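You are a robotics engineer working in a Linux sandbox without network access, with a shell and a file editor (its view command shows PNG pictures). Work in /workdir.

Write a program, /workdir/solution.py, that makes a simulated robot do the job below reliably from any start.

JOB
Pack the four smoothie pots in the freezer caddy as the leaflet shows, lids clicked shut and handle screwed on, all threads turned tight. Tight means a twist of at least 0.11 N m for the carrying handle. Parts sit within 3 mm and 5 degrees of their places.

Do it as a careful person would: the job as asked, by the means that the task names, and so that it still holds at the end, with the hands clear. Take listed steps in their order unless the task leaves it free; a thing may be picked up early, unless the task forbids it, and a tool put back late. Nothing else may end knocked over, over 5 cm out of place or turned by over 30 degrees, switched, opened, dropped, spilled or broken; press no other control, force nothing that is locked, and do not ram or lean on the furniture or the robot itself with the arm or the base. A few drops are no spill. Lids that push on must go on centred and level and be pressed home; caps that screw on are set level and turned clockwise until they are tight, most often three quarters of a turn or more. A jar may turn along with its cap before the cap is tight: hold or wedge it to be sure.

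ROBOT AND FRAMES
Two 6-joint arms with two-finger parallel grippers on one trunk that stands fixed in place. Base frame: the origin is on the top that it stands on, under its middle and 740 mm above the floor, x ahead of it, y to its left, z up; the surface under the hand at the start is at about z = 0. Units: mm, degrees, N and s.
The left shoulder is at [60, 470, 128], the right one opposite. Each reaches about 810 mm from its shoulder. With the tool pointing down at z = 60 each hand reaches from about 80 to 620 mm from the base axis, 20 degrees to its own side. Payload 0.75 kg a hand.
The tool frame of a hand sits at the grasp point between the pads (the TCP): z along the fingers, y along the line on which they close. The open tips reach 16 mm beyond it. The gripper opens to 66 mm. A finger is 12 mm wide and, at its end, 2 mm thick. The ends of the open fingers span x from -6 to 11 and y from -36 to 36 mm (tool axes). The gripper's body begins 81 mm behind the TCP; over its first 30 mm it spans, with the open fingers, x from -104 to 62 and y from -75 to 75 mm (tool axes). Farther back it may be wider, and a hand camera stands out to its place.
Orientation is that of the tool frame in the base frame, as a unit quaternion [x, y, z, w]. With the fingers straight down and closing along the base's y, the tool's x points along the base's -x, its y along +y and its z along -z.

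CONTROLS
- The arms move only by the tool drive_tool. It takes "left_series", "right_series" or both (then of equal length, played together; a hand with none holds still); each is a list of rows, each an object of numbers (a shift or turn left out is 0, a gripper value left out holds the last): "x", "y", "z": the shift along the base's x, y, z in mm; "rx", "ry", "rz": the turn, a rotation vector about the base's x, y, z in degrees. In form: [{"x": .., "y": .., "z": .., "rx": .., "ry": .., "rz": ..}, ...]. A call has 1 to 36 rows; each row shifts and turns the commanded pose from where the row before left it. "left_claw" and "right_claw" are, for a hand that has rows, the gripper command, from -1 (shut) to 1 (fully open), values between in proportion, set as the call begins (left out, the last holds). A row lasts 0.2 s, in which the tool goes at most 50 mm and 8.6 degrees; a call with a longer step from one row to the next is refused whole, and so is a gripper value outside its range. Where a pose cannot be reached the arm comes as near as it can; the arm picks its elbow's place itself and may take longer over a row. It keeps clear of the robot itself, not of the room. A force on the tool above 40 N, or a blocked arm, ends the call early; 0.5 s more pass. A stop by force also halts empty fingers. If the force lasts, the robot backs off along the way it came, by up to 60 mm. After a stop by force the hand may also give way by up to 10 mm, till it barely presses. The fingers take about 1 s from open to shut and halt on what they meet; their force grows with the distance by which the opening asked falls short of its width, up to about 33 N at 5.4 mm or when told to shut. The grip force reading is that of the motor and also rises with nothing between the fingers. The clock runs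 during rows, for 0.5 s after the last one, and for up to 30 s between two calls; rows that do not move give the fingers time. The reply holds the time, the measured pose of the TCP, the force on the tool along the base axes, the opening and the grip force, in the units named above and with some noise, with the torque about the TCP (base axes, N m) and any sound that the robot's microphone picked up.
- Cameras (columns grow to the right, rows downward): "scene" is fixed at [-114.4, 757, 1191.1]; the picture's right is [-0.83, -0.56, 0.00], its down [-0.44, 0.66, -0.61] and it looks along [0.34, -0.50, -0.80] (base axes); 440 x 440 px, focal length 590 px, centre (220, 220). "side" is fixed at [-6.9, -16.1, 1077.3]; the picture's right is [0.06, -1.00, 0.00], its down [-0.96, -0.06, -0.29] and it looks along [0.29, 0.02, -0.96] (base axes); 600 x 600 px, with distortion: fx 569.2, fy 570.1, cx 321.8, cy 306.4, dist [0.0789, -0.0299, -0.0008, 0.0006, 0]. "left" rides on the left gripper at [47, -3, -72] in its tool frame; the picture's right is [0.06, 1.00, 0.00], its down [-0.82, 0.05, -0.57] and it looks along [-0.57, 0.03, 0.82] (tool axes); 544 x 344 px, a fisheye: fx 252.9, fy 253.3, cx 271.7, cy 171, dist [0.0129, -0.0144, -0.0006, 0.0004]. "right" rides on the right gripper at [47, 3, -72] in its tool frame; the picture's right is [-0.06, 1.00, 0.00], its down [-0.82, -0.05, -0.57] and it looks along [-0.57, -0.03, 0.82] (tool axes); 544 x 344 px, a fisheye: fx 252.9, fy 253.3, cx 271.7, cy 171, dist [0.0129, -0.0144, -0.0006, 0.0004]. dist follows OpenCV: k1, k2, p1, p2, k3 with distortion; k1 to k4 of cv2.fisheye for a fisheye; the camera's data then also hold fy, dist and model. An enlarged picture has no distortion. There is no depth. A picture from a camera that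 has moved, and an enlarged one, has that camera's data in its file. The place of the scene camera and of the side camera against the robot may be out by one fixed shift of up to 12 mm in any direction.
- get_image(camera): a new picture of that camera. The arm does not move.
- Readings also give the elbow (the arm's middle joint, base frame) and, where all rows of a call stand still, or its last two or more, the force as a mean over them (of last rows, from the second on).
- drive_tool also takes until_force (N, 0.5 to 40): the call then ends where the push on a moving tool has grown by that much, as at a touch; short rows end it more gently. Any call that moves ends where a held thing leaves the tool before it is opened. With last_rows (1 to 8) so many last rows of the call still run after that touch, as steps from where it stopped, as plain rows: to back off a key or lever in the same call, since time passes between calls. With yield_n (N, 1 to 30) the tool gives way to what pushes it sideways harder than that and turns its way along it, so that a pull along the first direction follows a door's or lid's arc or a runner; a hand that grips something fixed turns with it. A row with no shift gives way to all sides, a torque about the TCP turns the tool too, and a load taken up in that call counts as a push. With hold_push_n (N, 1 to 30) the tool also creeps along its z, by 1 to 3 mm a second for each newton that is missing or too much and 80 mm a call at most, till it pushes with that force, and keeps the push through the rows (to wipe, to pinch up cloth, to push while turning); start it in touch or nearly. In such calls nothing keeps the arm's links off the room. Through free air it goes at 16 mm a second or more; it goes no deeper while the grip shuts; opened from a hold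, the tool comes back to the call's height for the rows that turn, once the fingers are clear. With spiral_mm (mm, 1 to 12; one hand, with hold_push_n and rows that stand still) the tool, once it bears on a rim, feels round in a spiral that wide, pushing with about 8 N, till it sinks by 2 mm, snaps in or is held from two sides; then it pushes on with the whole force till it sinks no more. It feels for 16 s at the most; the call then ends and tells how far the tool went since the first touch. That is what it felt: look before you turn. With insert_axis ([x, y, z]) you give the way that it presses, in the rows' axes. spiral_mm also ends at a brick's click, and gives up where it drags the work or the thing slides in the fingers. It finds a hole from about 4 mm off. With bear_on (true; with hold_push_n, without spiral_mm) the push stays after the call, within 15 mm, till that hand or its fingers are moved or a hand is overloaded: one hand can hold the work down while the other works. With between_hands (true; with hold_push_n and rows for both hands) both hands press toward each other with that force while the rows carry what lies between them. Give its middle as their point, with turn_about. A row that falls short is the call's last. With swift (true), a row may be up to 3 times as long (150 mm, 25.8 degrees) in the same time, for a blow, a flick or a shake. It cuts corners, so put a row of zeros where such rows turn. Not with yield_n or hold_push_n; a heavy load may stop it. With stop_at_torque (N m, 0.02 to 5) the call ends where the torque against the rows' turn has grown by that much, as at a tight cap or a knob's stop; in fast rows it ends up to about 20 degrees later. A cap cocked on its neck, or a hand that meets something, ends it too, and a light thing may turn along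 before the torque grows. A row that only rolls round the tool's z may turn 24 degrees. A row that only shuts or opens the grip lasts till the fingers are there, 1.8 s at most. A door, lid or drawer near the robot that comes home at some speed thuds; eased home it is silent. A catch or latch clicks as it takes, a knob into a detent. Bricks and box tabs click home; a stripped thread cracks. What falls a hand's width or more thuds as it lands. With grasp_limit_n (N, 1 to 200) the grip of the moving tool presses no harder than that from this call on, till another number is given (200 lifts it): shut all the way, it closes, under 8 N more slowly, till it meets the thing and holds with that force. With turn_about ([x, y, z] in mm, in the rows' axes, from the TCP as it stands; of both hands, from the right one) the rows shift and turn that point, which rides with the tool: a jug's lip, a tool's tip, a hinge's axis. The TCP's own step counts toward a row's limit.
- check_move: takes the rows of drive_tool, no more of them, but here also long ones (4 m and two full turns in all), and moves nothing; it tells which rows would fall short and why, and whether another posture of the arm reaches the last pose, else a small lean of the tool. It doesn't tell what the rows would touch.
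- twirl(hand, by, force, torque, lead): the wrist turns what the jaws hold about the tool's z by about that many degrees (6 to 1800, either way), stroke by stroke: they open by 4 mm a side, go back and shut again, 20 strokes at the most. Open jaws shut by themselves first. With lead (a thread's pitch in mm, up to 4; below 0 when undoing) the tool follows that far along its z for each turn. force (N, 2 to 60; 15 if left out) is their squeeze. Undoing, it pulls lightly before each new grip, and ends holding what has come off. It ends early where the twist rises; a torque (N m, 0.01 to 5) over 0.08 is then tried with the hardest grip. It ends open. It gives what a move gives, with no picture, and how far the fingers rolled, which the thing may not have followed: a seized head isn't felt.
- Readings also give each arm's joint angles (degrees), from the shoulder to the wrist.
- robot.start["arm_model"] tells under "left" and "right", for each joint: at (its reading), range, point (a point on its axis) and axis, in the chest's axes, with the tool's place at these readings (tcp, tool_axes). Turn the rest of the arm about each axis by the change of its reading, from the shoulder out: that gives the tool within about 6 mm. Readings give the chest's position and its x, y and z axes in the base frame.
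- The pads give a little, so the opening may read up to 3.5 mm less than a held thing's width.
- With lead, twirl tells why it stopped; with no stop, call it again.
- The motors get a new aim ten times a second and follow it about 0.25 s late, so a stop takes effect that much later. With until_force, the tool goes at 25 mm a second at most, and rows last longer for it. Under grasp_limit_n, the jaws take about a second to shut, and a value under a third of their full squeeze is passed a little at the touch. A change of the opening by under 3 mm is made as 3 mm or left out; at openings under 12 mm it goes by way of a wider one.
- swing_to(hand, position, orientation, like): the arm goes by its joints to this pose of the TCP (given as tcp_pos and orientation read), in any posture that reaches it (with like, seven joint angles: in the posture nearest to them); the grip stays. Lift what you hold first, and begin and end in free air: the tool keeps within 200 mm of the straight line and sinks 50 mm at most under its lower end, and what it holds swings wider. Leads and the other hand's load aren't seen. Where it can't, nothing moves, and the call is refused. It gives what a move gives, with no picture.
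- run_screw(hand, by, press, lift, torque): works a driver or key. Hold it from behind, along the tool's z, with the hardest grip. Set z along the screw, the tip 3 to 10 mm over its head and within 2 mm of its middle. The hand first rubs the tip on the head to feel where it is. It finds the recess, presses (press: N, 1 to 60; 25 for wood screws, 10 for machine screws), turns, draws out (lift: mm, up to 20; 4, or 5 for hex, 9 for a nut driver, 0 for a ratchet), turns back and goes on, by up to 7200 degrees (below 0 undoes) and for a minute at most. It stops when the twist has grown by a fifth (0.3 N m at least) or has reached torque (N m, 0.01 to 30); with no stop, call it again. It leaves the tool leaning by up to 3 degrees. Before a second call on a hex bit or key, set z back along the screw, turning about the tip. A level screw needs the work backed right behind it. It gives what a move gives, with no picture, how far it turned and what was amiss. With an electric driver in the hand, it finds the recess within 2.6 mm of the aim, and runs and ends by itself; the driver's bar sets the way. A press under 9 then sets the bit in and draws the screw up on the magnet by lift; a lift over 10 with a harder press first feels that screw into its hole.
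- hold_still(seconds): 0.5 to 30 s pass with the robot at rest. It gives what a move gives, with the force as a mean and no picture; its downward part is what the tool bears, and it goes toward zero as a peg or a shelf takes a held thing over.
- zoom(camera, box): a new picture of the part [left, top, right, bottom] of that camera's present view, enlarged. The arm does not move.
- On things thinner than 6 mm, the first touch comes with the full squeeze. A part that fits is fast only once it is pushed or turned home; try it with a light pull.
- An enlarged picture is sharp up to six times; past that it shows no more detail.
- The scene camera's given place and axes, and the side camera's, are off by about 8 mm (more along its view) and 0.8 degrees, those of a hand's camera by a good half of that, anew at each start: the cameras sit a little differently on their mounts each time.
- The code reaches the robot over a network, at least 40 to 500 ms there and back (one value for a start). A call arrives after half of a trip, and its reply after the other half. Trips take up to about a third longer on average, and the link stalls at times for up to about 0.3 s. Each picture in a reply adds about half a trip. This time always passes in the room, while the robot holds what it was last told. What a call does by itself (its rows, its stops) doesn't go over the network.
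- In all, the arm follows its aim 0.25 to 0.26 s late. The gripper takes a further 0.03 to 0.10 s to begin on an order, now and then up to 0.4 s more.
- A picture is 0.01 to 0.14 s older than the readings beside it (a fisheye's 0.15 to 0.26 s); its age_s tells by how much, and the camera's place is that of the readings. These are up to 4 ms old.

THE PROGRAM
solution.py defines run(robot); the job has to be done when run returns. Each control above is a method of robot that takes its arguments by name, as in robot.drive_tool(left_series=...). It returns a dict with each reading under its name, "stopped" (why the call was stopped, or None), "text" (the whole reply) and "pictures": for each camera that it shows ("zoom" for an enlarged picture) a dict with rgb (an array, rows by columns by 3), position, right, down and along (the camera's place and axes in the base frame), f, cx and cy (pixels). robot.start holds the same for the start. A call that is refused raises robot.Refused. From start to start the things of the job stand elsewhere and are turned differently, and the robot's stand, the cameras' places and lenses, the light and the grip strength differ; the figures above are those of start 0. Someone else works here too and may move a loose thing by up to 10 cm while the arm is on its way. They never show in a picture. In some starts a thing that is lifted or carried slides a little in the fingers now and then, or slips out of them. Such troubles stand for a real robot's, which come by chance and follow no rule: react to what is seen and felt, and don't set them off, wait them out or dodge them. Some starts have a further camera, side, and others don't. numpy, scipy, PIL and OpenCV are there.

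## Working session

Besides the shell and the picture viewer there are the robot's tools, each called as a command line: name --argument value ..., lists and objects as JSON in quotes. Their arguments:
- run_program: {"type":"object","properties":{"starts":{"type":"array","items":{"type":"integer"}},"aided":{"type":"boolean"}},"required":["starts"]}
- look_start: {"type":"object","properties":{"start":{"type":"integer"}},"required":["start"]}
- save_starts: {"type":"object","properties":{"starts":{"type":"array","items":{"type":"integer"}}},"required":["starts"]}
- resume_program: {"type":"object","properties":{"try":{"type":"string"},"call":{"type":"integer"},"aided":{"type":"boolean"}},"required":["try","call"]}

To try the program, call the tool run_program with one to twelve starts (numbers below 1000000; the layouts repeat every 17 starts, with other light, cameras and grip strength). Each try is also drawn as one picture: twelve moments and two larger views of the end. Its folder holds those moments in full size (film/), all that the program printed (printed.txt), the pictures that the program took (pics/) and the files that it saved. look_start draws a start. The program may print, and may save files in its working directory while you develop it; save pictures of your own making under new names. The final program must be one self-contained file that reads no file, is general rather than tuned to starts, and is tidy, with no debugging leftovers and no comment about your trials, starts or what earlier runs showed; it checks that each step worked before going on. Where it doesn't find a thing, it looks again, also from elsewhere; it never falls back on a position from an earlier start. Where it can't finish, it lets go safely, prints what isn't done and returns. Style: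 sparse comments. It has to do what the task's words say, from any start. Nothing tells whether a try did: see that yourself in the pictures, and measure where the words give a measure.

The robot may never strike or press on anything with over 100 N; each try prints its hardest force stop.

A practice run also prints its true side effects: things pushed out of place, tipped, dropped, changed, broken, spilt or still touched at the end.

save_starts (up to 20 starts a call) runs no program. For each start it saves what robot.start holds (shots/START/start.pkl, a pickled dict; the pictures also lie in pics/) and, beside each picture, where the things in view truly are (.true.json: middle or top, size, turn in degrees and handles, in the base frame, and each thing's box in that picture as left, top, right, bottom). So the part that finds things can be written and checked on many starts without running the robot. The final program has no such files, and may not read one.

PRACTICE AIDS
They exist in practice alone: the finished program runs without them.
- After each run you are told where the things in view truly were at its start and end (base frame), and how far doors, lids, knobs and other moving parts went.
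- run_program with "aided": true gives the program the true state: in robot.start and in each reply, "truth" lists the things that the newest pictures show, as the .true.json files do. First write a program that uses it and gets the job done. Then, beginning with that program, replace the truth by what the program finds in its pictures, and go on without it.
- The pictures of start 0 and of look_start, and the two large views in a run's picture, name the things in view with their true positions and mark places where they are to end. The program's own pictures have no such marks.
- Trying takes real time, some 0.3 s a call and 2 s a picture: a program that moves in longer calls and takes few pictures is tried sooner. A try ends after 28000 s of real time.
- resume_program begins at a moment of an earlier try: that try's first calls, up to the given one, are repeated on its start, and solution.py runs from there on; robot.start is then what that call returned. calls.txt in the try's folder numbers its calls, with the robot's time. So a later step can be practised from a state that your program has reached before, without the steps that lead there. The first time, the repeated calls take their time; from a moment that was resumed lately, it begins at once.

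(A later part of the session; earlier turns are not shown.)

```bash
        view = arm.look(box=[150, 0, 394, 244])
        caddy = self.see_caddy(view)
        if caddy is None:
            self.check_caddy(arm)
            return self.seated(thing, well, height, spread)
        first = caddy @ seat(well, height)
        pose = fit(kind, [view], slide(kind, view, first, 2 if kind is POT else 8)[0], spread, first=first)[0]
        share, off = agreement(kind, [view], pose), inverse(first) @ pose
        log("  seated", kind.name, round(share, 2), off[:3, 3], "tilt", round(tilt_of(off), 1), view=(kind, pose, view))  #dev
        if share < 0.3:
            return None
        thing.pose, thing.measured = self.room.caddy @ seat(well, height) @ off, True
        return off

    def put_pot(self, pot, well):
        arm, target = self.fetch(pot, seat(well, WELL_FLOOR + POT.half), well)
        goal = self.hover(arm, target, DECK + 3.5)
        depth = DECK - WELL_FLOOR
        for height in (depth - 1, depth - 6):
            arm.settle(moved(goal, UP * height), 0.8, 2, 4)
        goal = self.sight(arm, target)
        if (arm.pose - goal)[2, 3] > depth - 2.5:
            raise Trouble("the pot does not enter its well")
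        arm.go(goal, 6)
        self.let_go(arm, 2 * POT.radius + 10)

    def pot_is_in(self, pot, well):
        off = self.seated(pot, well, WELL_FLOOR + POT.half, (1, 1, 1, 1, 1, 1))
        return off is not None and norm(off[:3, 3]) < 3 and tilt_of(off) < 3

    def bed(self, kind, well):
        """The height of a filling's middle in its pot."""
        return POT_BED + kind.half + (0 if kind is BLOCKS[well] else 2 * BLOCKS[well].half)

    def put_filling(self, thing, well):
        kind = thing.kind
        arm, target = self.fetch(thing, seat(well, RIM + 3), well)
        self.hover(arm, target, RIM + 4)
        width = 2 * kind.radius + 2.5
        corners = np.array([finger_points(width, side)[:8].reshape(2, 4, 3) for side in (-1, 1)])
        fingers = carry(inverse(thing.held), np.linspace(corners[:, 0], corners[:, 1], 43).reshape(-1, 3))
        target[2, 3] = RIM + 2.5 - fingers[norm(fingers[:, :2]) > POT_INSIDE - 2, 2].min()
        arm.go(moved(self.sight(arm, target), UP * 3), 5)
        self.line_up(arm, self.sight(arm, target), 0.5, 0.9)
        log("  drop", target[2, 3] - self.bed(kind, well))  #dev
        arm.load, thing.pose, thing.held = None, arm.pose @ thing.held, None
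        arm.jaws(width)
        log("  opened", arm.width, width)  #dev
        arm.jaws(arm.width - 6)
        self.rise(arm, 25, 8)

    def filling_is_in(self, thing, well):
        off = self.seated(thing, well, self.bed(thing.kind, well), (5, 5, 0.3, 2, 2, 10))
        return off is not None

    def put_lid(self, lid, well):
        arm, target = self.fetch(lid, seat(well, LID_SHUT + 2.5), well)
        arm.sounds.clear()
        goal = self.hover(arm, target, RIM + 3)
        arm.go(goal, 4)
        self.let_go(arm, OPEN)

    def lid_is_on(self, lid, well):
        off = self.seated(lid, well, LID_SHUT + 1, (3, 3, 2, 5, 5, 1))
        return off is not None and norm(off[:2, 3]) < 2.5 and off[2, 3] < 3 and tilt_of(off) < 3.5

    def press_lid(self, lid, well):
        def poses(arm):
            for lean in range(0, 41, 8):
                for yaw in (0, -45, 45):
                    tool = arm.posed(carry(lid.pose, [0, 0, LID.half]), yaw, lean)
                    tool[:3, 3] -= tool[:3, :3] @ [6.0 * (lean > 0), 0, TIP]
                    q = arm.solve(moved(tool, UP * 12))
                    if q is not None and self.room.gap(carry(tool, hand_points(20)), self.room.in_well(well)) > 4:
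                        yield lean / 10 + abs(yaw) / 90 + max(65 - q[2], 0) ** 2 / 300 + 2 * (arm is not self.active), arm, tool

        _, arm, tool = least(option for arm in self.arms for option in poses(arm))
        self.travel(arm, self.raised(arm, tool, tool[2, 3] + 25), 20)
        arm.settle(moved(tool, UP * 6), 1.2, 2, 6)
        arm.go(tool, 3)
        q = arm.solve(tool)
        for force in (10, 16, 22, 28, 33):
            arm.bear_down(q, force)
            log("  press", force, difference(arm.pose, tool)[:3], arm.force, arm.reply[arm.side + "_moment"], arm.aim - arm.q - arm.lag(arm.q, 0), arm.sounds)  #dev
            if any(re.search("snap|click", sound) for sound in arm.sounds) or norm(arm.force) > 35:
                break
        arm.go(moved(tool, UP * 15), 6)
        if not any(re.search("snap|click", sound) for sound in arm.sounds):
            raise Trouble("the lid does not click shut")
        arm.sounds.clear()

    def put_handle(self, handle, well):
        arm, target = self.fetch(handle, seat(well, DECK + HANDLE.half))
        goal = self.hover(arm, target, STUD + 3.5)
        for height in (11, 7, 4, 1):
            miss = arm.settle(self.raised(arm, goal, goal[2, 3] + height), 0.8, 2, 2)
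            log("  handle down", height, miss, arm.force)  #dev
        self.sight(arm, target)
        log("  handle at", (inverse(self.room.caddy) @ handle.pose)[:3, 3])  #dev
        raise SystemExit  #dev

    def handle_is_on(self, handle, well):
        return False

    def recover(self):
        """Puts back what a hand still holds, and gets the hands clear."""
        arm = self.active
        if arm is None:
            return
        thing = arm.load
        if thing is not None:
            arm.drive([STILL])
            if abs(arm.width + 2 - thing.grip.width) < 6:
                self.rise(arm, 30, 8)
                self.set_down(arm, thing.origin)
                return
            thing.assume(carry(arm.pose, thing.held[:3, 3]))
            arm.load, thing.held = None, None
        elif carry(arm.pose, PINCH)[2] < 60:
            arm.jaws(min(OPEN, arm.width + 12))
        self.rise(arm, 40, 10)

    def place(self, kind, well, put, check):
        """Brings a part of this kind to its place, trying again after a mishap."""
        place = carry(self.room.caddy, seat(well, 0)[:3, 3])
        thing = min((thing for thing in self.room.things if thing.kind is kind and not thing.well),
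                    key=lambda thing: norm(thing.at - place))
        for attempt in range(TRIES):
            try:
                if attempt:
                    self.recover()
                    self.check_caddy(self.active or self.arms[0])
                if not (attempt and self.room.on_caddy(thing.at, 30) and check(thing, well)):
                    put(thing, well)
                    if not check(thing, well):
                        raise Trouble("the %s is not in its place" % kind.name)
                thing.well = well
                return thing
            except Trouble as trouble:
                log("TROUBLE", trouble)  #dev
                last = trouble
        raise last

    def shut(self, well):
        lid = self.place(LID, well, self.put_lid, self.lid_is_on)
        self.press_lid(lid, well)

    def steps(self):
        yield "calibrating the arms", self.calibrate
        yield "finding the parts", self.take_stock
        for well in WELLS:
            yield "pot in the %s well" % well, partial(self.place, POT, well, self.put_pot, self.pot_is_in)
        for well, kind in [*BLOCKS.items(), *FRUIT.items()]:
            yield "%s in its pot" % kind.name, partial(self.place, kind, well, self.put_filling, self.filling_is_in)
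        for well in WELLS:
            yield "lid on the %s pot" % well, partial(self.shut, well)
        yield "handle screwed on", partial(self.place, HANDLE, "stud", self.put_handle, self.handle_is_on)
E
sed -i 's/from functools import cached_property, lru_cache/from functools import cached_property, lru_cache, partial/' src/a_base.py
sed -i 's/^DECK_TINT = /SHAFT = 13.2\nDECK_TINT = /' src/d_spot.py
python3 - <<'E'
s=open('/workdir/src/i_hands.py').read()
s=s.replace("carry(tool, WRIST + UP * 0) + UP * 12","carry(tool, WRIST) + UP * 12")
open('/workdir/src/i_hands.py','w').write(s)
s=open('/workdir/dev/exp.py').read()
s=s[:s.index('def save(J')]+'''import io,traceback
class Pk(pickle.Pickler):
    def persistent_id(s,o): return o.name if isinstance(o,Kind) else 'ROBOT' if isinstance(o,Counted) else None
def save(J,fn,i=0):
    for a in J.arms: a.reply={k:v for k,v in a.reply.items() if k!='pictures'}
    with open(fn,'wb') as f: Pk(f).dump((J.__dict__,CALLS[0],i))
def restore(robot,fn):
    R=Counted(robot)
    class U(pickle.Unpickler):
        def persistent_load(s,n): return R if n=='ROBOT' else KINDS[n]
    J=Job.__new__(Job); d,CALLS[0],i=U(open(fn,'rb')).load(); J.__dict__.update(d); return J,i
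def play(robot,fn=None,stop=99):
    J,i0=restore(robot,fn) if fn else (Job(Counted(robot)),0)
    try:
        for i,(name,f) in enumerate(J.steps()):
            if i<i0: continue
            if i>=stop: break
            P('=== STEP',i,name,'t=%.0f'%J.arms[0].reply.get('clock',0)); save(J,'s%02d.pkl'%i,i); f()
    except SystemExit: pass
    except Exception as e: P('FAILED',traceback.format_exc())
    save(J,'end.pkl',i); P('end'); return J
'''
s=s.replace("v.rgb[...,::-1])\n        cv2.imwrite('v/%03d.png'%N[0],v.rgb[...,::-1])","v.rgb[...,::-1])\n        cv2.imwrite('v/%03d.png'%N[0],v.rgb[...,::-1])")
open('/workdir/dev/exp.py','w').write(s)
E
cat > solution.py <<'E'
import sys
sys.path.insert(0,'/workdir/dev')
from exp import *
def run(robot): play(robot)
E
cd /tmp && python3 - <<'E'
import sys; sys.path.insert(0,'/workdir/dev')
from vis import *
S=pickle.load(open('/workdir/shots/1/start.pkl','rb'))
class R: start=S
print([k for k in S if k not in('pictures','arm_model')])
for s in ('left','right'):
    a=Arm(R,s); rs=np.random.RandomState(0); e=[]; t0=time.time()
    for _ in range(200):
        q=rs.uniform([-30,-30,40,-100,15,-160],[110,50,160,100,110,160]); p=a.true_pose(q); g=a.solve(p); e.append(999 if g is None else abs(g-q).max())
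    print(s,np.sort(e)[-12:],(time.time()-t0)/200, abs(a.rough_joints(a.chain(q)[0])-q))
E
```

```text
['stopped', 'text', 'clock', 'left_tcp_pos', 'left_orientation', 'left_contact_force', 'left_moment', 'left_width', 'left_gripper_force', 'left_joint angles', 'left_elbow', 'right_tcp_pos', 'right_orientation', 'right_contact_force', 'right_moment', 'right_width', 'right_gripper_force', 'right_joint angles', 'right_elbow', 'chest position', 'chest axes']
left [  0.   0.   0.   0.   0.   0.   0.   0.   0.   0.   0. 999.] 0.0008020937442779541 [0.03 0.14 0.11 0.23 0.   0.26]
right [  0.   0.   0.   0.   0.   0.   0.   0.   0.   0.   0. 999.] 0.0007658791542053222 [0.01 0.12 0.08 0.22 0.01 0.23]
```

```bash
cd /workdir; cat solution.py; wc -l src/*.py dev/*.py; cat src/a_base.py src/b_arm.py
```

```text
import sys
sys.path.insert(0,'/workdir/dev')
from exp import *
def run(robot): play(robot)
   197 src/a_base.py
   272 src/b_arm.py
   109 src/c_caddy.py
   121 src/d_spot.py
   174 src/e_fit.py
   130 src/f_room.py
   138 src/g_setup.py
   100 src/h_find.py
   188 src/i_hands.py
   204 src/j_job.py
   100 dev/cad0.py
    17 dev/cal2.py
     8 dev/close.py
    28 dev/col.py
    12 dev/dbg.py
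    46 dev/exp.py
    23 dev/fric.py
    45 dev/kin0.py
    10 dev/leaf.py
    50 dev/lib0.py
    15 dev/mont.py
    16 dev/ortho.py
    16 dev/recal.py
    40 dev/shape.py
    29 dev/shape2.py
    18 dev/shape3.py
    24 dev/t1.py
    17 dev/tfit.py
    12 dev/tr.py
    24 dev/tr2.py
    27 dev/tspot.py
    15 dev/vis.py
  2225 total
import re
from functools import cached_property, lru_cache, partial

import cv2
import numpy as np
from scipy import ndimage
from scipy.optimize import least_squares
from scipy.spatial.transform import Rotation

UP = np.array([0.0, 0.0, 1.0])
DOWN = np.diag([-1.0, 1.0, -1.0])
JOINTS = [0, 1, 3, 4, 5, 6]
OPEN = 66.0
TIP = 16.0
FINGER_LINE = np.array([2.3, 0.0, 0.0])


class Trouble(Exception):
    """A step that could not be done."""


# ---------------------------------------------------------------- geometry

def norm(v):
    return np.linalg.norm(v, axis=-1)


def unit(v):
    return np.asarray(v, float) / (norm(v)[..., None] + 1e-12)


def turn(vector):
    return cv2.Rodrigues(np.radians(np.asarray(vector, float)))[0]


def yawed(angle):
    return turn(UP * angle)


def rotvec(rot):
    return Rotation.from_matrix(rot).as_rotvec(degrees=True)


def angle_between(a, b):
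    return np.degrees(np.arccos(np.clip(unit(a) @ unit(b), -1, 1)))


def bearing(v):
    return np.degrees(np.arctan2(v[1], v[0]))


def wrap(angle, period=360):
    return (angle + period / 2) % period - period / 2


def swing(a, b):
    """The shortest rotation that takes direction a to direction b."""
    axis = np.cross(a, b)
    return turn(unit(axis if norm(axis) > 1e-9 else np.cross(a, [1, 0.3, 0])) * angle_between(a, b))


def frame(rot=np.eye(3), pos=(0, 0, 0)):
    out = np.eye(4)
    out[:3, :3], out[:3, 3] = rot, pos
    return out


def inverse(pose):
    return frame(pose[:3, :3].T, -pose[:3, :3].T @ pose[:3, 3])


def carry(pose, points):
    return np.asarray(points, float) @ pose[:3, :3].T + pose[:3, 3]


def moved(pose, shift=(0, 0, 0), rotation=(0, 0, 0)):
    return frame(turn(rotation) @ pose[:3, :3], pose[:3, 3] + shift)


def difference(a, b):
    """The shift and turn, in base axes, that lead from pose b to pose a."""
    return np.r_[a[:3, 3] - b[:3, 3], rotvec(a[:3, :3] @ b[:3, :3].T)]


def squared(axes):
    u, _, v = np.linalg.svd(np.array(axes, float).T)
    return u @ v


def circle(radius, z=0.0, count=48):
    a = np.arange(count) * 2 * np.pi / count
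    return np.c_[radius * np.cos(a), radius * np.sin(a), np.full(count, float(z))]


def block(xs, ys, zs):
    return np.array([[x, y, z] for x in xs for y in ys for z in zs], float)


def finger_points(width, side):
    """Corners of one finger in the tool frame."""
    rings = [(TIP, 6, 0, 1.5), (-26, 23, 3, 25), (-53, 35, 5, 26), (-81, 25, 5, 26)]
    return np.array([[x * half, side * (width / 2 + y), z]
                     for z, half, *ys in rings for x in (-1, 1) for y in ys])


# ---------------------------------------------------------------- pictures

def chroma(rgb):
    """Log of red and of blue over green: shade leaves them nearly alone."""
    log = np.log(rgb.astype(np.float32) + 8)
    return np.stack([log[..., 0] - log[..., 1], log[..., 2] - log[..., 1]], -1)


class View:
    """A picture with its camera's pose in the base frame."""

    def __init__(self, picture, pose, tool=None, width=OPEN):
        self.data, self.pose, self.tool, self.width = picture, pose, tool, width
        self.rgb, self.cast, self.weighted = picture.get("rgb"), np.zeros(2), {}

    @cached_property
    def tones(self):
        """Chroma without the camera's colour cast, and a little of the brightness."""
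        brightness = np.log(self.rgb[..., 1:2].astype(np.float32) + 8)
        return np.concatenate([chroma(self.rgb) - self.cast, 0.3 * brightness], -1).astype(np.float32)

    def pixels(self, local):
        d = self.data
        r = norm(local[..., :2]) + 1e-9
        if d.get("model") == "fisheye":
            a = np.minimum(np.arctan2(r, local[..., 2]), 1.5)
            scale = a * (1 + sum(k * a ** (2 * i + 2) for i, k in enumerate(d["dist"]))) / r
        else:
            scale = 1 / np.maximum(local[..., 2], 1e-3)
        return local[..., :2] * scale[..., None] * [d["f"], d.get("fy", d["f"])] + [d["cx"], d["cy"]]

    def project(self, points):
        return self.pixels(carry(inverse(self.pose), points))

    def rays(self, uv):
        """Directions in the camera's frame; for enlarged pictures."""
        xy = (np.asarray(uv, float) - [self.data["cx"], self.data["cy"]]) / self.data["f"]
        return np.concatenate([xy, np.ones_like(xy[..., :1])], -1)

    @cached_property
    def free(self):
        """1 where the picture shows the scene, 0 on the fingers and outside the lens."""
        mask = np.ones(self.rgb.shape[:2], np.uint8)
        if self.data.get("model") == "fisheye":
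            v, u = np.indices(mask.shape)
            mask[np.hypot(u - self.data["cx"], v - self.data["cy"]) > self.data["f"] * 1.02] = 0
        for side in (-1, 1):
            corners = finger_points(self.width, side)[:12]
            t = np.linspace(0, 1, 6)[:, None, None]
            edges = np.concatenate([corners[a:a + 4] * (1 - t) + corners[a + 4:a + 8] * t for a in (0, 4)])
            uv = np.clip(self.project(carry(self.tool, edges.reshape(-1, 3))), -4000, 4000)
            cv2.fillConvexPoly(mask, cv2.convexHull(uv.round().astype(np.int32)), 0)
        return cv2.erode(mask, np.ones((3, 3), np.uint8), iterations=int(1 + self.data["f"] / 120)).astype(np.float32)


def sample(image, uv):
    uv = (np.clip(uv, -1e4, 1e4) - 0.5).astype(np.float32)
    return cv2.remap(image, uv[..., 0], uv[..., 1], cv2.INTER_LINEAR)


def ground(centre, half, step, z):
    """A square grid of points on a level plane."""
    g = np.arange(-half, half + step / 2, step)
    x, y = np.meshgrid(centre[0] + g, centre[1] + g, indexing="ij")
    return np.stack([x, y, np.full_like(x, z)], -1)


def outward(view, points, tangents, outs):
    """Pixels of contour points, and the picture's normals there."""
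    uv = view.project(points)
    along = view.project(points + 0.1 * tangents) - uv
    normals = unit(np.c_[along[:, 1], -along[:, 0]])
    return uv, normals * np.sign(((view.project(points + 0.1 * outs) - uv) * normals).sum(1))[:, None]


def slopes(image, free, uv, normals, reach, blur=0.9):
    """Along each normal: how fast a grey image falls, or a colour image changes."""
    steps = np.arange(-reach - 2, reach + 2.01, 0.5)
    lines = uv[:, None] + steps[None, :, None] * normals[:, None]
    fall = -2 * ndimage.gaussian_filter1d(sample(image, lines), 2 * blur, axis=1, order=1, mode="nearest")
    if fall.ndim == 3:
        fall = norm(fall)
    return steps, fall * (ndimage.minimum_filter1d(sample(free, lines), 9, axis=1) > 0.99)


def find_edges(image, free, uv, normals, reach, floor, blur=0.9):
    """Follows each normal to the best edge nearby; gives the points and which are sound."""
    steps, fall = slopes(image, free, uv, normals, reach, blur)
    best = np.argmax((fall * np.exp(-0.5 * (steps / reach) ** 2))[:, 4:-4], 1) + 4
    before, at, after = (fall[np.arange(len(uv)), best + i] for i in (-1, 0, 1))
    offset = steps[best] + np.clip(0.25 * (after - before) / np.maximum(2 * at - before - after, 1e-9), -1, 1)
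    return uv + offset[:, None] * normals, (at > floor) & (before > 0) & (after > 0)


# ---------------------------------------------------------------- arms

WRIST = np.array([0.0, 0.0, -200.0])
CRANK = 11.3
STIFFNESS = np.array([0.75, 4.6, 4.0, 0.18, 0.65, 0.18])
STILL = np.zeros(6)
FEWEST_FIRST = sorted(np.ndindex(*[2] * 6), key=lambda moving: np.dot(moving, [1, 2, 2.2, 1.2, 1.1, 0.5]))


class Arm:
    """One arm: its kinematics, its calibration, and moves that allow for the joints' friction."""

    def __init__(self, robot, side):
        self.robot, self.side = robot, side
        start = robot.start
        model = start["arm_model"][side]
        chest = np.round(start["chest position"])
        self.at = np.array(model["at"])[JOINTS]
        self.limits = np.array(model["range"])[JOINTS]
        self.points = np.array(model["point"])[JOINTS] + chest
        self.axes = unit(np.array(model["axis"])[JOINTS])
        self.home = frame(squared(model["tool_axes"]), model["tcp"] + chest)
        self.shoulder = self.points[1]
        self.sign = np.sign(self.shoulder[1])
        self.lens = {k: v for k, v in start["pictures"][side].items() if k != "rgb"}
        self.given_mount = inverse(self.home) @ self.given_pose(self.lens)
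        self.mount = self.given_mount
        self.offset, self.flange = np.zeros(6), frame(pos=FINGER_LINE)
        self.trim = np.zeros((2, 6))
        self.aim, self.cast = None, np.zeros(2)
        self.load, self.sounds = None, []
        self.take(start)

    @staticmethod
    def given_pose(picture):
        return frame(squared([picture[k] for k in ("right", "down", "along")]), picture["position"])

    def chain(self, q):
        pose, points, axes = np.eye(4), [], []
        for point, axis, angle in zip(self.points, self.axes, q - self.at):
            points.append(carry(pose, point))
            axes.append(pose[:3, :3] @ axis)
            rot = turn(axis * angle)
            pose = pose @ frame(rot, point - rot @ point)
        return pose @ self.home, np.array(points), np.array(axes)

    def jacobian(self, q):
        pose, points, axes = self.chain(q)
        return pose, np.r_[np.radians(np.cross(axes, pose[:3, 3] - points)).T, axes.T]

    def joints_for(self, pose, q):
        for _ in range(25):
            now, jac = self.jacobian(q)
            step = np.linalg.solve(jac.T @ jac + 1e-6 * np.eye(6), jac.T @ difference(pose, now))
            q = q + step * min(1, 20 / (abs(step).max() + 1e-9))
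            if abs(step).max() < 2e-3:
                return q
        return None

    def true_pose(self, q):
        return self.chain(q + self.offset)[0] @ self.flange

    @property
    def pose(self):
        return self.true_pose(self.q)

    def azimuth(self, point):
        return bearing(point[:2] - self.shoulder[:2])

    def posed(self, point, yaw=0.0, lean=0.0):
        """A tool pose with the fingers leaning outward, turned by yaw from the arm's plane."""
        return frame(yawed(self.azimuth(np.asarray(point)) + yaw) @ turn([0, -lean, 0]) @ DOWN, point)

    def rough_joints(self, pose):
        wrist = carry(pose, WRIST) - self.shoulder
        upper, fore, span = norm(self.points[2] - self.shoulder), norm(self.points[4] - self.points[2]), norm(wrist)
        lift, bend = (np.degrees(np.arccos(np.clip((a * a + span * span - b * b) / (2 * a * span), -1, 1)))
                      for a, b in ((upper, fore), (fore, upper)))
        q = np.array([-self.sign * bearing(wrist), angle_between(wrist, UP) - lift - CRANK, lift + bend + CRANK, 0, 0, 0])
        straight, _, axes = self.chain(q)
        roll, pitch, spin = np.sign((axes[3:] @ straight[:3, :3])[[0, 1, 2], [2, 1, 2]])
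        rot = straight[:3, :3].T @ pose[:3, :3]
        q[3:] = (roll * bearing(pitch * rot[:2, 2]), angle_between(rot[:, 2], UP),
                 spin * bearing(pitch * rot[2, :2] * [-1, 1]))
        return q

    def solve(self, pose):
        """Joint readings at which the tool is truly at this pose, or None."""
        pose = pose @ inverse(self.flange)
        if norm(carry(pose, WRIST) - self.shoulder) > 598:
            return None
        q = self.rough_joints(pose)
        if q[4] < 12 or abs(q[3]) > 110:
            return None
        q = self.joints_for(pose, q)
        if q is None:
            return None
        q = q - self.offset
        return q if (q > self.limits[:, 0] + 6).all() and (q < self.limits[:, 1] - 6).all() else None

    def take(self, reply):
        self.reply = reply
        self.width = reply[self.side + "_width"]
        self.force = np.array(reply[self.side + "_contact_force"])
        self.sounds += re.findall(r"heard: (.*)", reply.get("text", ""))
        q = np.array(reply[self.side + "_joint angles"])[JOINTS]
        pose, jac = self.jacobian(q)
        miss = reply[self.side + "_tcp_pos"] - pose[:3, 3]
        self.q = q + jac[:3].T @ np.linalg.solve(jac[:3] @ jac[:3].T + 25 * np.eye(3), miss)
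        return reply

    def lag(self, q, heading):
        """How far the command must lead each joint that moves this way."""
        pose, points, _ = self.chain(q)
        out = unit(np.r_[points[4, :2] - self.shoulder[:2], 0])
        wrist = (points[4] - self.shoulder) @ out
        forearm = (points[4] - points[2]) @ out
        hand = (pose[:3, 3] - points[4]) @ out
        rising = np.array([0.2, 0.3 - 0.0011 * wrist, 0.1 - 0.0003 * forearm, 0.2, 0.15 - 0.0005 * hand, 0.15])
        falling = np.array([-0.2, -0.45 - 0.0046 * wrist, -0.3 - 0.0017 * forearm, -0.2, -0.25 - 0.002 * hand, -0.15])
        rising, falling = rising + self.trim[0], falling + self.trim[1]
        return (rising + falling) / 2 + heading * (rising - falling) / 2

    def drive(self, rows, claw=None, **options):
        keys = ("x", "y", "z", "rx", "ry", "rz")
        options[self.side + "_series"] = [dict(zip(keys, map(float, row))) for row in rows]
        if claw is not None:
            options[self.side + "_claw"] = float(np.clip(2 * claw / OPEN - 1, -1, 1))
        if self.take(self.robot.drive_tool(**options))["stopped"]:
            self.aim = None
            raise Trouble("the %s arm was stopped: %s" % (self.side, self.reply["stopped"]))

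    def jaws(self, width, **options):
        self.drive([STILL], width, **options)
        self.drive([STILL] * 2)

    def anchor(self):
        """Gives the arm a known command where it stands."""
        aim = self.q + self.lag(self.q, 0)
        pose = self.chain(aim)[0]
        self.take(self.robot.swing_to(
            hand=self.side, position=pose[:3, 3].tolist(),
            orientation=Rotation.from_matrix(pose[:3, :3]).as_quat().tolist(),
            like=np.insert(aim, 2, 0).tolist()))
        self.aim = aim

    def route(self, begin, goal, speed):
        """Joint waypoints, one for each row, to the joints goal; reach and height change evenly."""
        first, last = self.true_pose(begin), self.true_pose(goal)
        ends = [p[:3, 3] - self.shoulder for p in (first, last)]
        gap = difference(last, first)
        count = int(np.ceil(max(norm(gap[:3]) / speed, norm(gap[3:]) / 6, abs(goal - begin).max() / 6, 1)))
        path = []
        for t in np.arange(1, count) / count:
            q = begin + t * (goal - begin)
            pose = self.true_pose(q)
            reach = norm(ends[0][:2]) * (1 - t) + norm(ends[1][:2]) * t
            pose[:2, 3] = self.shoulder[:2] + reach * unit(pose[:2, 3] - self.shoulder[:2])
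            pose[2, 3] = first[2, 3] * (1 - t) + last[2, 3] * t
            better = self.solve(pose)
            path.append(q if better is None or abs(better - q).max() > 40 else better)
        return path + [goal]

    def command(self, aims, claw=None):
        """Sends the arm through these joint commands, a row or more for each."""
        rows, last = [], self.chain(self.aim)[0]
        for aim in aims:
            pose = self.chain(aim)[0]
            step = difference(pose, last)
            parts = int(max(norm(step[:3]) / 48, norm(step[3:]) / 8.4)) + 1
            rows += [step / parts] * parts
            last = pose
        self.aim = aims[-1]
        for i in range(0, len(rows), 36):
            self.drive(rows[i:i + 36], claw)

    def go(self, pose, speed=30.0, claw=None, rest=2):
        """Moves the tool to a true pose at about speed mm a row."""
        goal = self.solve(pose)
        if goal is None:
            raise Trouble("a pose is out of the %s arm's reach" % self.side)
        self.go_joints(goal, speed, claw, rest)

    def go_joints(self, goal, speed, claw=None, rest=2):
        """After the rest the command eases to where friction holds every joint still."""
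        if self.aim is None:
            self.anchor()
        begin = previous = self.q
        aims, heading = [], np.zeros(6)
        for q in self.route(begin, goal, speed):
            heading = np.where(abs(q - previous) > 0.02, np.sign(q - previous), heading)
            aims.append(q + self.lag(q, heading))
            previous = q
        self.command(aims + aims[-1:] * rest + [goal + self.lag(goal, 0)] * (rest > 0), claw)
        trace(self, begin, goal, aims[-1], heading)  #dev
        if rest:
            miss = np.clip(goal - self.q, -0.6, 0.6) * (heading != 0) * (abs(goal - self.q) < 2)
            self.trim = np.clip(self.trim + miss * (0.1 + 0.12 * np.array([heading > 0, heading < 0])), -0.9, 0.9)

    def settle(self, pose, across=0.7, along=1.5, tries=12):
        """Corrects the pose till it is this close, moving as few joints as will do."""
        limits = np.array([across, across, along, 0.7, 0.7, 1.5])
        for left in range(tries, -1, -1):
            miss = difference(pose, self.pose)
            if norm(miss[:2]) < across and (abs(miss) < limits).all() or not left:
                return miss
            jac = self.jacobian(self.q)[1] / limits[:, None]
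            for moving in FEWEST_FIRST:
                step = np.linalg.lstsq(jac * moving, miss / limits, rcond=1e-6)[0]
                rest = miss / limits - jac @ step
                if norm(rest[:2]) < 0.6 and abs(rest).max() < 0.9:
                    break
            if abs(step).max() > 4:
                self.go(pose, 8)
            else:
                self.go_joints(self.q + step, 8)

    def bear_down(self, q, force):
        """Leads the joints beyond q, where the fingertips touch, so that they press straight down."""
        pose, points, axes = self.chain(q)
        lead = np.cross(axes, carry(pose, [0, 0, TIP]) - points) @ -UP * force / 1000 / STIFFNESS
        aim = q + lead + self.lag(q, np.clip(lead / 0.5, -1, 1))
        self.command(list(np.linspace(self.aim, aim, 5)[1:]) + [aim] * 2)

    def look(self, points=None, box=None):
        """A picture from the hand camera, enlarged to these points or this box if given."""
        if points is not None:
            uv = View(self.lens, self.pose @ self.mount).project(points)
            size = np.array([2 * self.lens["cx"], 2 * self.lens["cy"]]).round() - 2
            side = np.clip(np.ptp(uv, axis=0).max() + 8, 60, size[1])
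            corner = np.clip((uv.min(0) + uv.max(0) - side) / 2, 0, size - side)
            box = np.r_[corner, corner + side]
        if box is None:
            picture = self.robot.get_image(camera=self.side)["pictures"][self.side]
        else:
            picture = self.robot.zoom(camera=self.side, box=[int(v) for v in box])["pictures"]["zoom"]
        q = self.joints_for(self.given_pose(picture) @ inverse(self.given_mount), self.q)
        view = View(picture, None, None, self.width)
        view.q = self.q if q is None else q
        return self.placed(view)

    def placed(self, view):
        view.tool = self.true_pose(view.q)
        view.pose, view.cast = view.tool @ self.mount, self.cast
        return view

    def find_fingertips(self, views):
        """Sets the camera's place on the hand from where the open fingertips show."""
        bright = np.max([v.rgb.max(2) for v in views], 0).astype(np.float32)
        probe = View(views[0].data, self.mount)
        rays = []
        for side in (-1, 1):
            corner = np.array([6, side * (OPEN / 2 + 0.35), TIP])
            middle = probe.project(np.array([6.0, 0, TIP]))[0]
            dark = bright < 0.5 * np.median(bright[:40]) + 15
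            dark[:, slice(int(middle), None) if side < 0 else slice(0, int(middle))] = False
            labels, _ = ndimage.label(ndimage.binary_opening(dark, iterations=1))
            sizes = np.bincount(labels.ravel())[1:]
            if not len(sizes):
                return False
            v, u = np.nonzero(labels == 1 + sizes.argmax())
            best = np.argsort(v + 0.45 * side * u)[:4]
            uv = np.array([u[best].mean(), v[best].mean()]) + 0.5
            if norm(uv - probe.project(corner)) > 0.2 * probe.data["f"]:
                return False
            rays.append((self.mount[:3, :3] @ unit(probe.rays(uv)), corner))
        across = [np.eye(3) - np.outer(ray, ray) for ray, _ in rays]
        place = np.linalg.solve(sum(across), sum(a @ corner for a, (_, corner) in zip(across, rays)))
        self.mount = frame(self.mount[:3, :3], place)
        return True
```

```bash
cd /workdir; cat src/c_caddy.py src/d_spot.py
```

```text
# ---------------------------------------------------------------- the caddy

DECK, STUD, WELL_FLOOR, POT_BED, RIM = 36.0, 48.0, 14.0, 18.0, 76.0
WELLS = {"green": (-44, 44), "orange": (44, 44), "pink": (-44, -44), "purple": (44, -44)}
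RING_HUES = {"green": (-105, 35), "orange": (-42, 14), "pink": (2, 22), "purple": (45, 22)}
RING = 33.0


def spot_caddy(view, centre, half):
    """A rough pose of the caddy from its four coloured rings, and the score of the match."""
    step = 2.0
    grid = ground(centre, half, step, DECK)
    uv = view.project(grid)
    rgb, free = sample(view.rgb, uv), sample(view.free, uv)
    tint = chroma(rgb)
    blueness = np.where((free > 0.5) & (rgb[..., 1] > 90), tint[..., 1] - tint[..., 0], -9)
    deck = blueness >= np.sort(blueness.ravel())[-2500]
    tint = tint - np.median(tint[deck], 0)
    hue, strength = np.degrees(np.arctan2(tint[..., 1], tint[..., 0])), np.clip(norm(tint) / 0.25, 0, 1)
    radius = norm(ground((0, 0), 44, step, 0))
    zones = [(radius > 27) & (radius < 34), (radius > 37) & (radius < 44)]
    kernel = (zones[0] / zones[0].sum() - zones[1] / zones[1].sum()).astype(np.float32)
    rings = {}
    for name, (middle, spread) in RING_HUES.items():
        like = strength * np.exp(-0.5 * (wrap(hue - middle) / spread) ** 2) * free * (rgb.max(-1) > 40)
        rings[name] = cv2.filter2D(like.astype(np.float32), -1, kernel, borderType=cv2.BORDER_CONSTANT)
    wide = {name: np.sqrt(ndimage.maximum_filter(np.maximum(r, 0), 7)) for name, r in rings.items()}
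    best = (-1,)
    for yaw in range(0, 360, 4):
        cells = {name: np.round(yawed(yaw)[:2, :2] @ at / step).astype(int) for name, at in WELLS.items()}
        total = cv2.blur(sum(np.roll(wide[name], -cells[name], (0, 1)) for name in WELLS), (3, 3))
        if total.max() > best[0]:
            best = (total.max(), yaw, cells, np.array(np.unravel_index(total.argmax(), total.shape)))
    score, yaw, cells, cell = best
    pose = frame(yawed(yaw), grid[tuple(cell)] * [1, 1, 0])
    seen = []
    for name in WELLS:
        low = np.clip(cell + cells[name] - 5, 0, len(grid) - 11)
        window = rings[name][low[0]:low[0] + 11, low[1]:low[1] + 11]
        seen.append(uv[tuple(low + np.unravel_index(window.argmax(), window.shape))])
    centres = [(*at, DECK) for at in WELLS.values()]

    def misfit(v):
        return np.r_[(view.project(carry(moved(pose, v[:3], v[3:]), centres)) - seen).ravel() / 2, v[2:5] / [15, 4, 4]]

    v = least_squares(misfit, np.zeros(6), loss="soft_l1").x
    return moved(pose, v[:3], v[3:]), score / 4


def caddy_outline():
    ring = circle(1, 0, 72)
    points = [ring * RING + (*at, DECK) for at in WELLS.values()]
    outs = [-ring] * 4
    for quarter in range(4):
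        points.append(block([95], np.linspace(-85, 85, 36), [DECK]) @ yawed(90 * quarter).T)
        outs.append(np.tile(yawed(90 * quarter)[:, 0], (36, 1)))
    return np.concatenate(points), np.concatenate(outs)


def fit_caddy(view, pose, reaches=(14, 8, 4, 3), stiffness=0.01, hidden=()):
    """The caddy's pose as this view shows it, how many points of its outline agree, and how many might."""
    points, outs = caddy_outline()
    image = view.rgb[..., 1:].astype(np.float32).mean(2)
    free, first = view.free.copy(), pose
    for cloud in hidden:
        cv2.fillConvexPoly(free, cv2.convexHull(np.clip(view.project(cloud), -4000, 4000).astype(np.int32)), 0)
    for reach in reaches:
        away = outs @ pose[:3, :3].T
        uv, normals = outward(view, carry(pose, points), np.cross(pose[:3, 2], away), away)
        edge, good = find_edges(image, free, uv, normals, reach, 2.5)
        if good.sum() < 40:
            return first, 0, 0

        def misfit(v):
            trial = moved(pose, v[:3], v[3:])
            gaps = ((view.project(carry(trial, points[good])) - edge[good]) * normals[good]).sum(1)
            return np.r_[gaps, np.clip(stiffness * difference(trial, first)[2:5] * [1, 4, 4], -50, 50)]

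        result = least_squares(misfit, np.zeros(6), loss="cauchy", f_scale=reach / 6)
        pose = moved(pose, result.x[:3], result.x[3:])
    return pose, (abs(result.fun[:-3]) < 0.7).sum(), (sample(free, uv[None]) > 0.99).sum()


def calibrate(sightings):
    """Fits each arm's joint offsets to views of the caddy; gives the caddy's pose.

    A sighting is (arm, joints, the caddy's pose in the camera's frame).
    """
    arms = list(dict.fromkeys(arm for arm, _, _ in sightings))
    arm, q, seen = sightings[-1]
    guess = arm.true_pose(q) @ arm.mount @ seen
    spread = np.array([0.6, 0.4, 0.4, 2, 2, 4, 0.7, 0.5, 0.7, 0.4, 0.4, 0.4])

    def misfit(v):
        caddy = frame(yawed(v[2]), (v[0], v[1], 0))
        out = []
        for arm, w in zip(arms, v[3:].reshape(-1, 12)):
            arm.offset, arm.flange = w[:6], frame(turn(w[9:]), w[6:9] + FINGER_LINE)
            out.append(w / spread)
        for arm, q, seen in sightings:
            out.append(difference(arm.true_pose(q) @ arm.mount @ seen, caddy) / [0.5, 0.5, 0.5, 0.15, 0.15, 0.1])
        return np.concatenate(out)

    v = np.r_[guess[:2, 3], bearing(guess[:3, 0]), np.zeros(12 * len(arms))]
    v = least_squares(misfit, v, loss="soft_l1").x
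    worst = abs(misfit(v)[12 * len(arms):]).reshape(-1, 6).max(1)
    return frame(yawed(v[2]), (v[0], v[1], 0)), worst


# ---------------------------------------------------------------- finding things

class Kind:
    """A kind of part: its convex pieces as clouds of points, its colour, its grip, and the tilt it rights itself from."""

    def __init__(self, name, pieces, colour=None, force=3.0, bite=6.0, rights=28, square=False):
        self.name, self.pieces, self.colour = name, pieces, colour
        self.force, self.bite, self.rights, self.square = force, bite, rights, square
        self.cloud = np.concatenate(pieces)
        self.radius, self.half = self.cloud[:, 0].max(), self.cloud[:, 2].max()


def lathe(*rings):
    return np.concatenate([circle(radius, z) for radius, z in rings])


def drum(width, height, low, high):
    r, h = width / 2, height / 2
    return [lathe((r - low, -h), (r, low - h), (r, h - high), (r - high, h))]


def cube(width, rounding):
    corners = block(*[(-1, 1)] * 3) * (width / 2 - rounding)
    return [(corners[:, None] + rounding * unit(block(*[(-1, -0.4, 0, 0.4, 1)] * 3))).reshape(-1, 3)]


# A colour is (hue, its spread, least and most strength), against a white lid.
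POT = Kind("pot", [lathe((26.5, -30.2), (26.5, 31))], force=14, bite=20, rights=20)
LID = Kind("lid", drum(59.3, 12.3, 0, 1.35), (0, 1000, 0, 0.06), force=15, bite=6)
BLOCKS = {well: Kind(name + " block", drum(40.8, 22.1, 1.4, 2.6), colour, force=6, bite=8) for well, name, colour in (
    ("green", "spinach", (-131, 12, 0.3, 2)), ("orange", "carrot", (-51, 10, 0.45, 2)),
    ("pink", "raspberry", (20, 10, 0.3, 2)), ("purple", "blueberry", (56, 12, 0.3, 2)))}
BANANA = Kind("banana", drum(27.9, 24.1, 1.4, 1.8), (-78, 18, 0.12, 0.3))
MANGO = Kind("mango", cube(21.6, 2.3), (-78, 9, 0.35, 2), bite=5, square=True)
STRAWBERRY = Kind("strawberry", [lathe((9.9, -13.5), (12.8, -10), (14.2, -6), (13.7, -2), (12, 2), (9.8, 6), (6.5, 10),
                                       (3.6, 12.5), (1, 13.5))], (-7, 10, 0.45, 2), bite=19)
KIWI = Kind("kiwi", drum(31.8, 18.4, 0.9, 2.5), (-104, 9, 0.45, 2), bite=6.5)
FRUIT = {"green": BANANA, "orange": MANGO, "pink": STRAWBERRY, "purple": KIWI}
HANDLE = Kind("handle", [lathe((15.1, 50), (17.5, 47.5), (17.5, 30.6), (6.6, 24.4)), lathe((6.6, 24.4), (6.6, -28)),
                         lathe((6.6, -28), (9.6, -34), (9.6, -50))], (118, 18, 0.4, 2), force=20, bite=15, rights=0)
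SHAFT = 13.2
DECK_TINT = np.array([-0.11, 0.06])


def likeness(kind, tone):
    middle, spread, least, most = kind.colour
    hue, strength = np.degrees(np.arctan2(tone[..., 1], tone[..., 0])), norm(tone[..., :2])
    off = np.maximum(least - strength, 0) / (0.25 * least + 1e-3) + np.maximum(strength - most, 0) / 0.05
    return np.exp(-0.5 * (wrap(hue - middle) / spread) ** 2 - 0.5 * off ** 2)


def around(image, radius, count):
    """Copies of a map, shifted to points on a circle."""
    return np.array([np.roll(image, -np.round(at[:2]).astype(int), (0, 1)) for at in circle(radius, 0, count)])


def blob_score(kind, tone, step):
    """High where a patch of this kind's size and colour stands out from all that is round it."""
    radius = max(0.92 * kind.radius, 12)
    inner = around(tone, 0.62 * radius / step, 8)
    colour = inner.mean(0)
    spread = norm(inner - colour).mean(0)
    gaps = around(tone, (radius + 8) / step, 12) - colour
    contrast = np.sort(norm(gaps), 0)[2]
    score = likeness(kind, colour) * np.maximum(contrast - spread, 0) / (contrast + spread + 0.06)
    return score * (np.median(gaps[..., 2], 0) < -0.01) if kind is LID else score


def rim_score(view, grid, step):
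    """High where the faint outline of a standing pot shows."""
    image = np.log(view.rgb[..., 2].astype(np.float32) + 20)
    directions = circle(1, 0, 28)[:, :2]

    def ring(z, radius):
        flat = cv2.GaussianBlur(sample(image, view.project(grid + UP * z)), (0, 0), 0.6)
        slope = np.stack(np.gradient(flat), -1)
        slope /= norm(slope)[..., None] + 0.008 * step
        parts = [np.roll(abs(slope @ d) - abs(slope @ (d[1], -d[0])), -np.round(d * radius / step).astype(int), (0, 1))
                 for d in directions]
        return np.mean(parts, 0)

    return np.max([ring(foot + 62, 26.8) + ring(foot + 62, 23.2) + ring(foot + 1, 26) for foot in (0, 8)], 0)


def peaks(score, grid, step, gap, count):
    found, score = [], cv2.GaussianBlur(score.astype(np.float32), (0, 0), 2 / step)
    for _ in range(count):
        cell = np.unravel_index(score.argmax(), score.shape)
        found.append((grid[cell][:2], float(score[cell])))
        score[norm(grid - grid[cell]) < gap] = -1
    return found


def spot(kinds, views, centre, half, step=2.0, keep_out=None):
    """For each kind, the places where these views show it, best first, with their scores."""
    grid = ground(centre, half, step, 0)
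    totals = {kind: np.zeros((2,) + grid.shape[:2]) for kind in kinds}
    for view in views:
        near = norm(grid[..., :2] - view.pose[:2, 3]) < 1.3 * view.pose[2, 3] + 60
        if not near.any():
            continue
        part = ndimage.find_objects(near.astype(np.uint8))[0]
        cells = grid[part]
        ray = cells - view.pose[:3, 3]
        steep = (abs(ray[..., 2]) / norm(ray)) ** 4
        inside = np.pad(np.ones(np.maximum(np.array(steep.shape) - 2, 0), np.float32), 1)
        uv, free = view.project(cells + UP * 18), view.free
        tone = cv2.GaussianBlur(sample(view.tones, uv), (0, 0), 1.6 / step)
        for kind in kinds:
            clear = sample(free, uv) * inside
            if kind is POT:
                clear = clear * sample(free, view.project(cells + UP * 68))
            clear = cv2.blur(clear, (int((2 * kind.radius + 8) / step),) * 2, borderType=cv2.BORDER_CONSTANT)
            weight = steep * np.clip(5 * clear - 4, 0, 1)
            score = rim_score(view, cells, step) if kind is POT else blob_score(kind, tone, step)
            totals[kind][(slice(None),) + part] += [score * weight, weight]
    allowed = 1 if keep_out is None else ~keep_out(grid)
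    return {kind: peaks(allowed * total / (weight + 0.1), grid, step, 1.7 * kind.radius, 7)
            for kind, (total, weight) in totals.items()}
```

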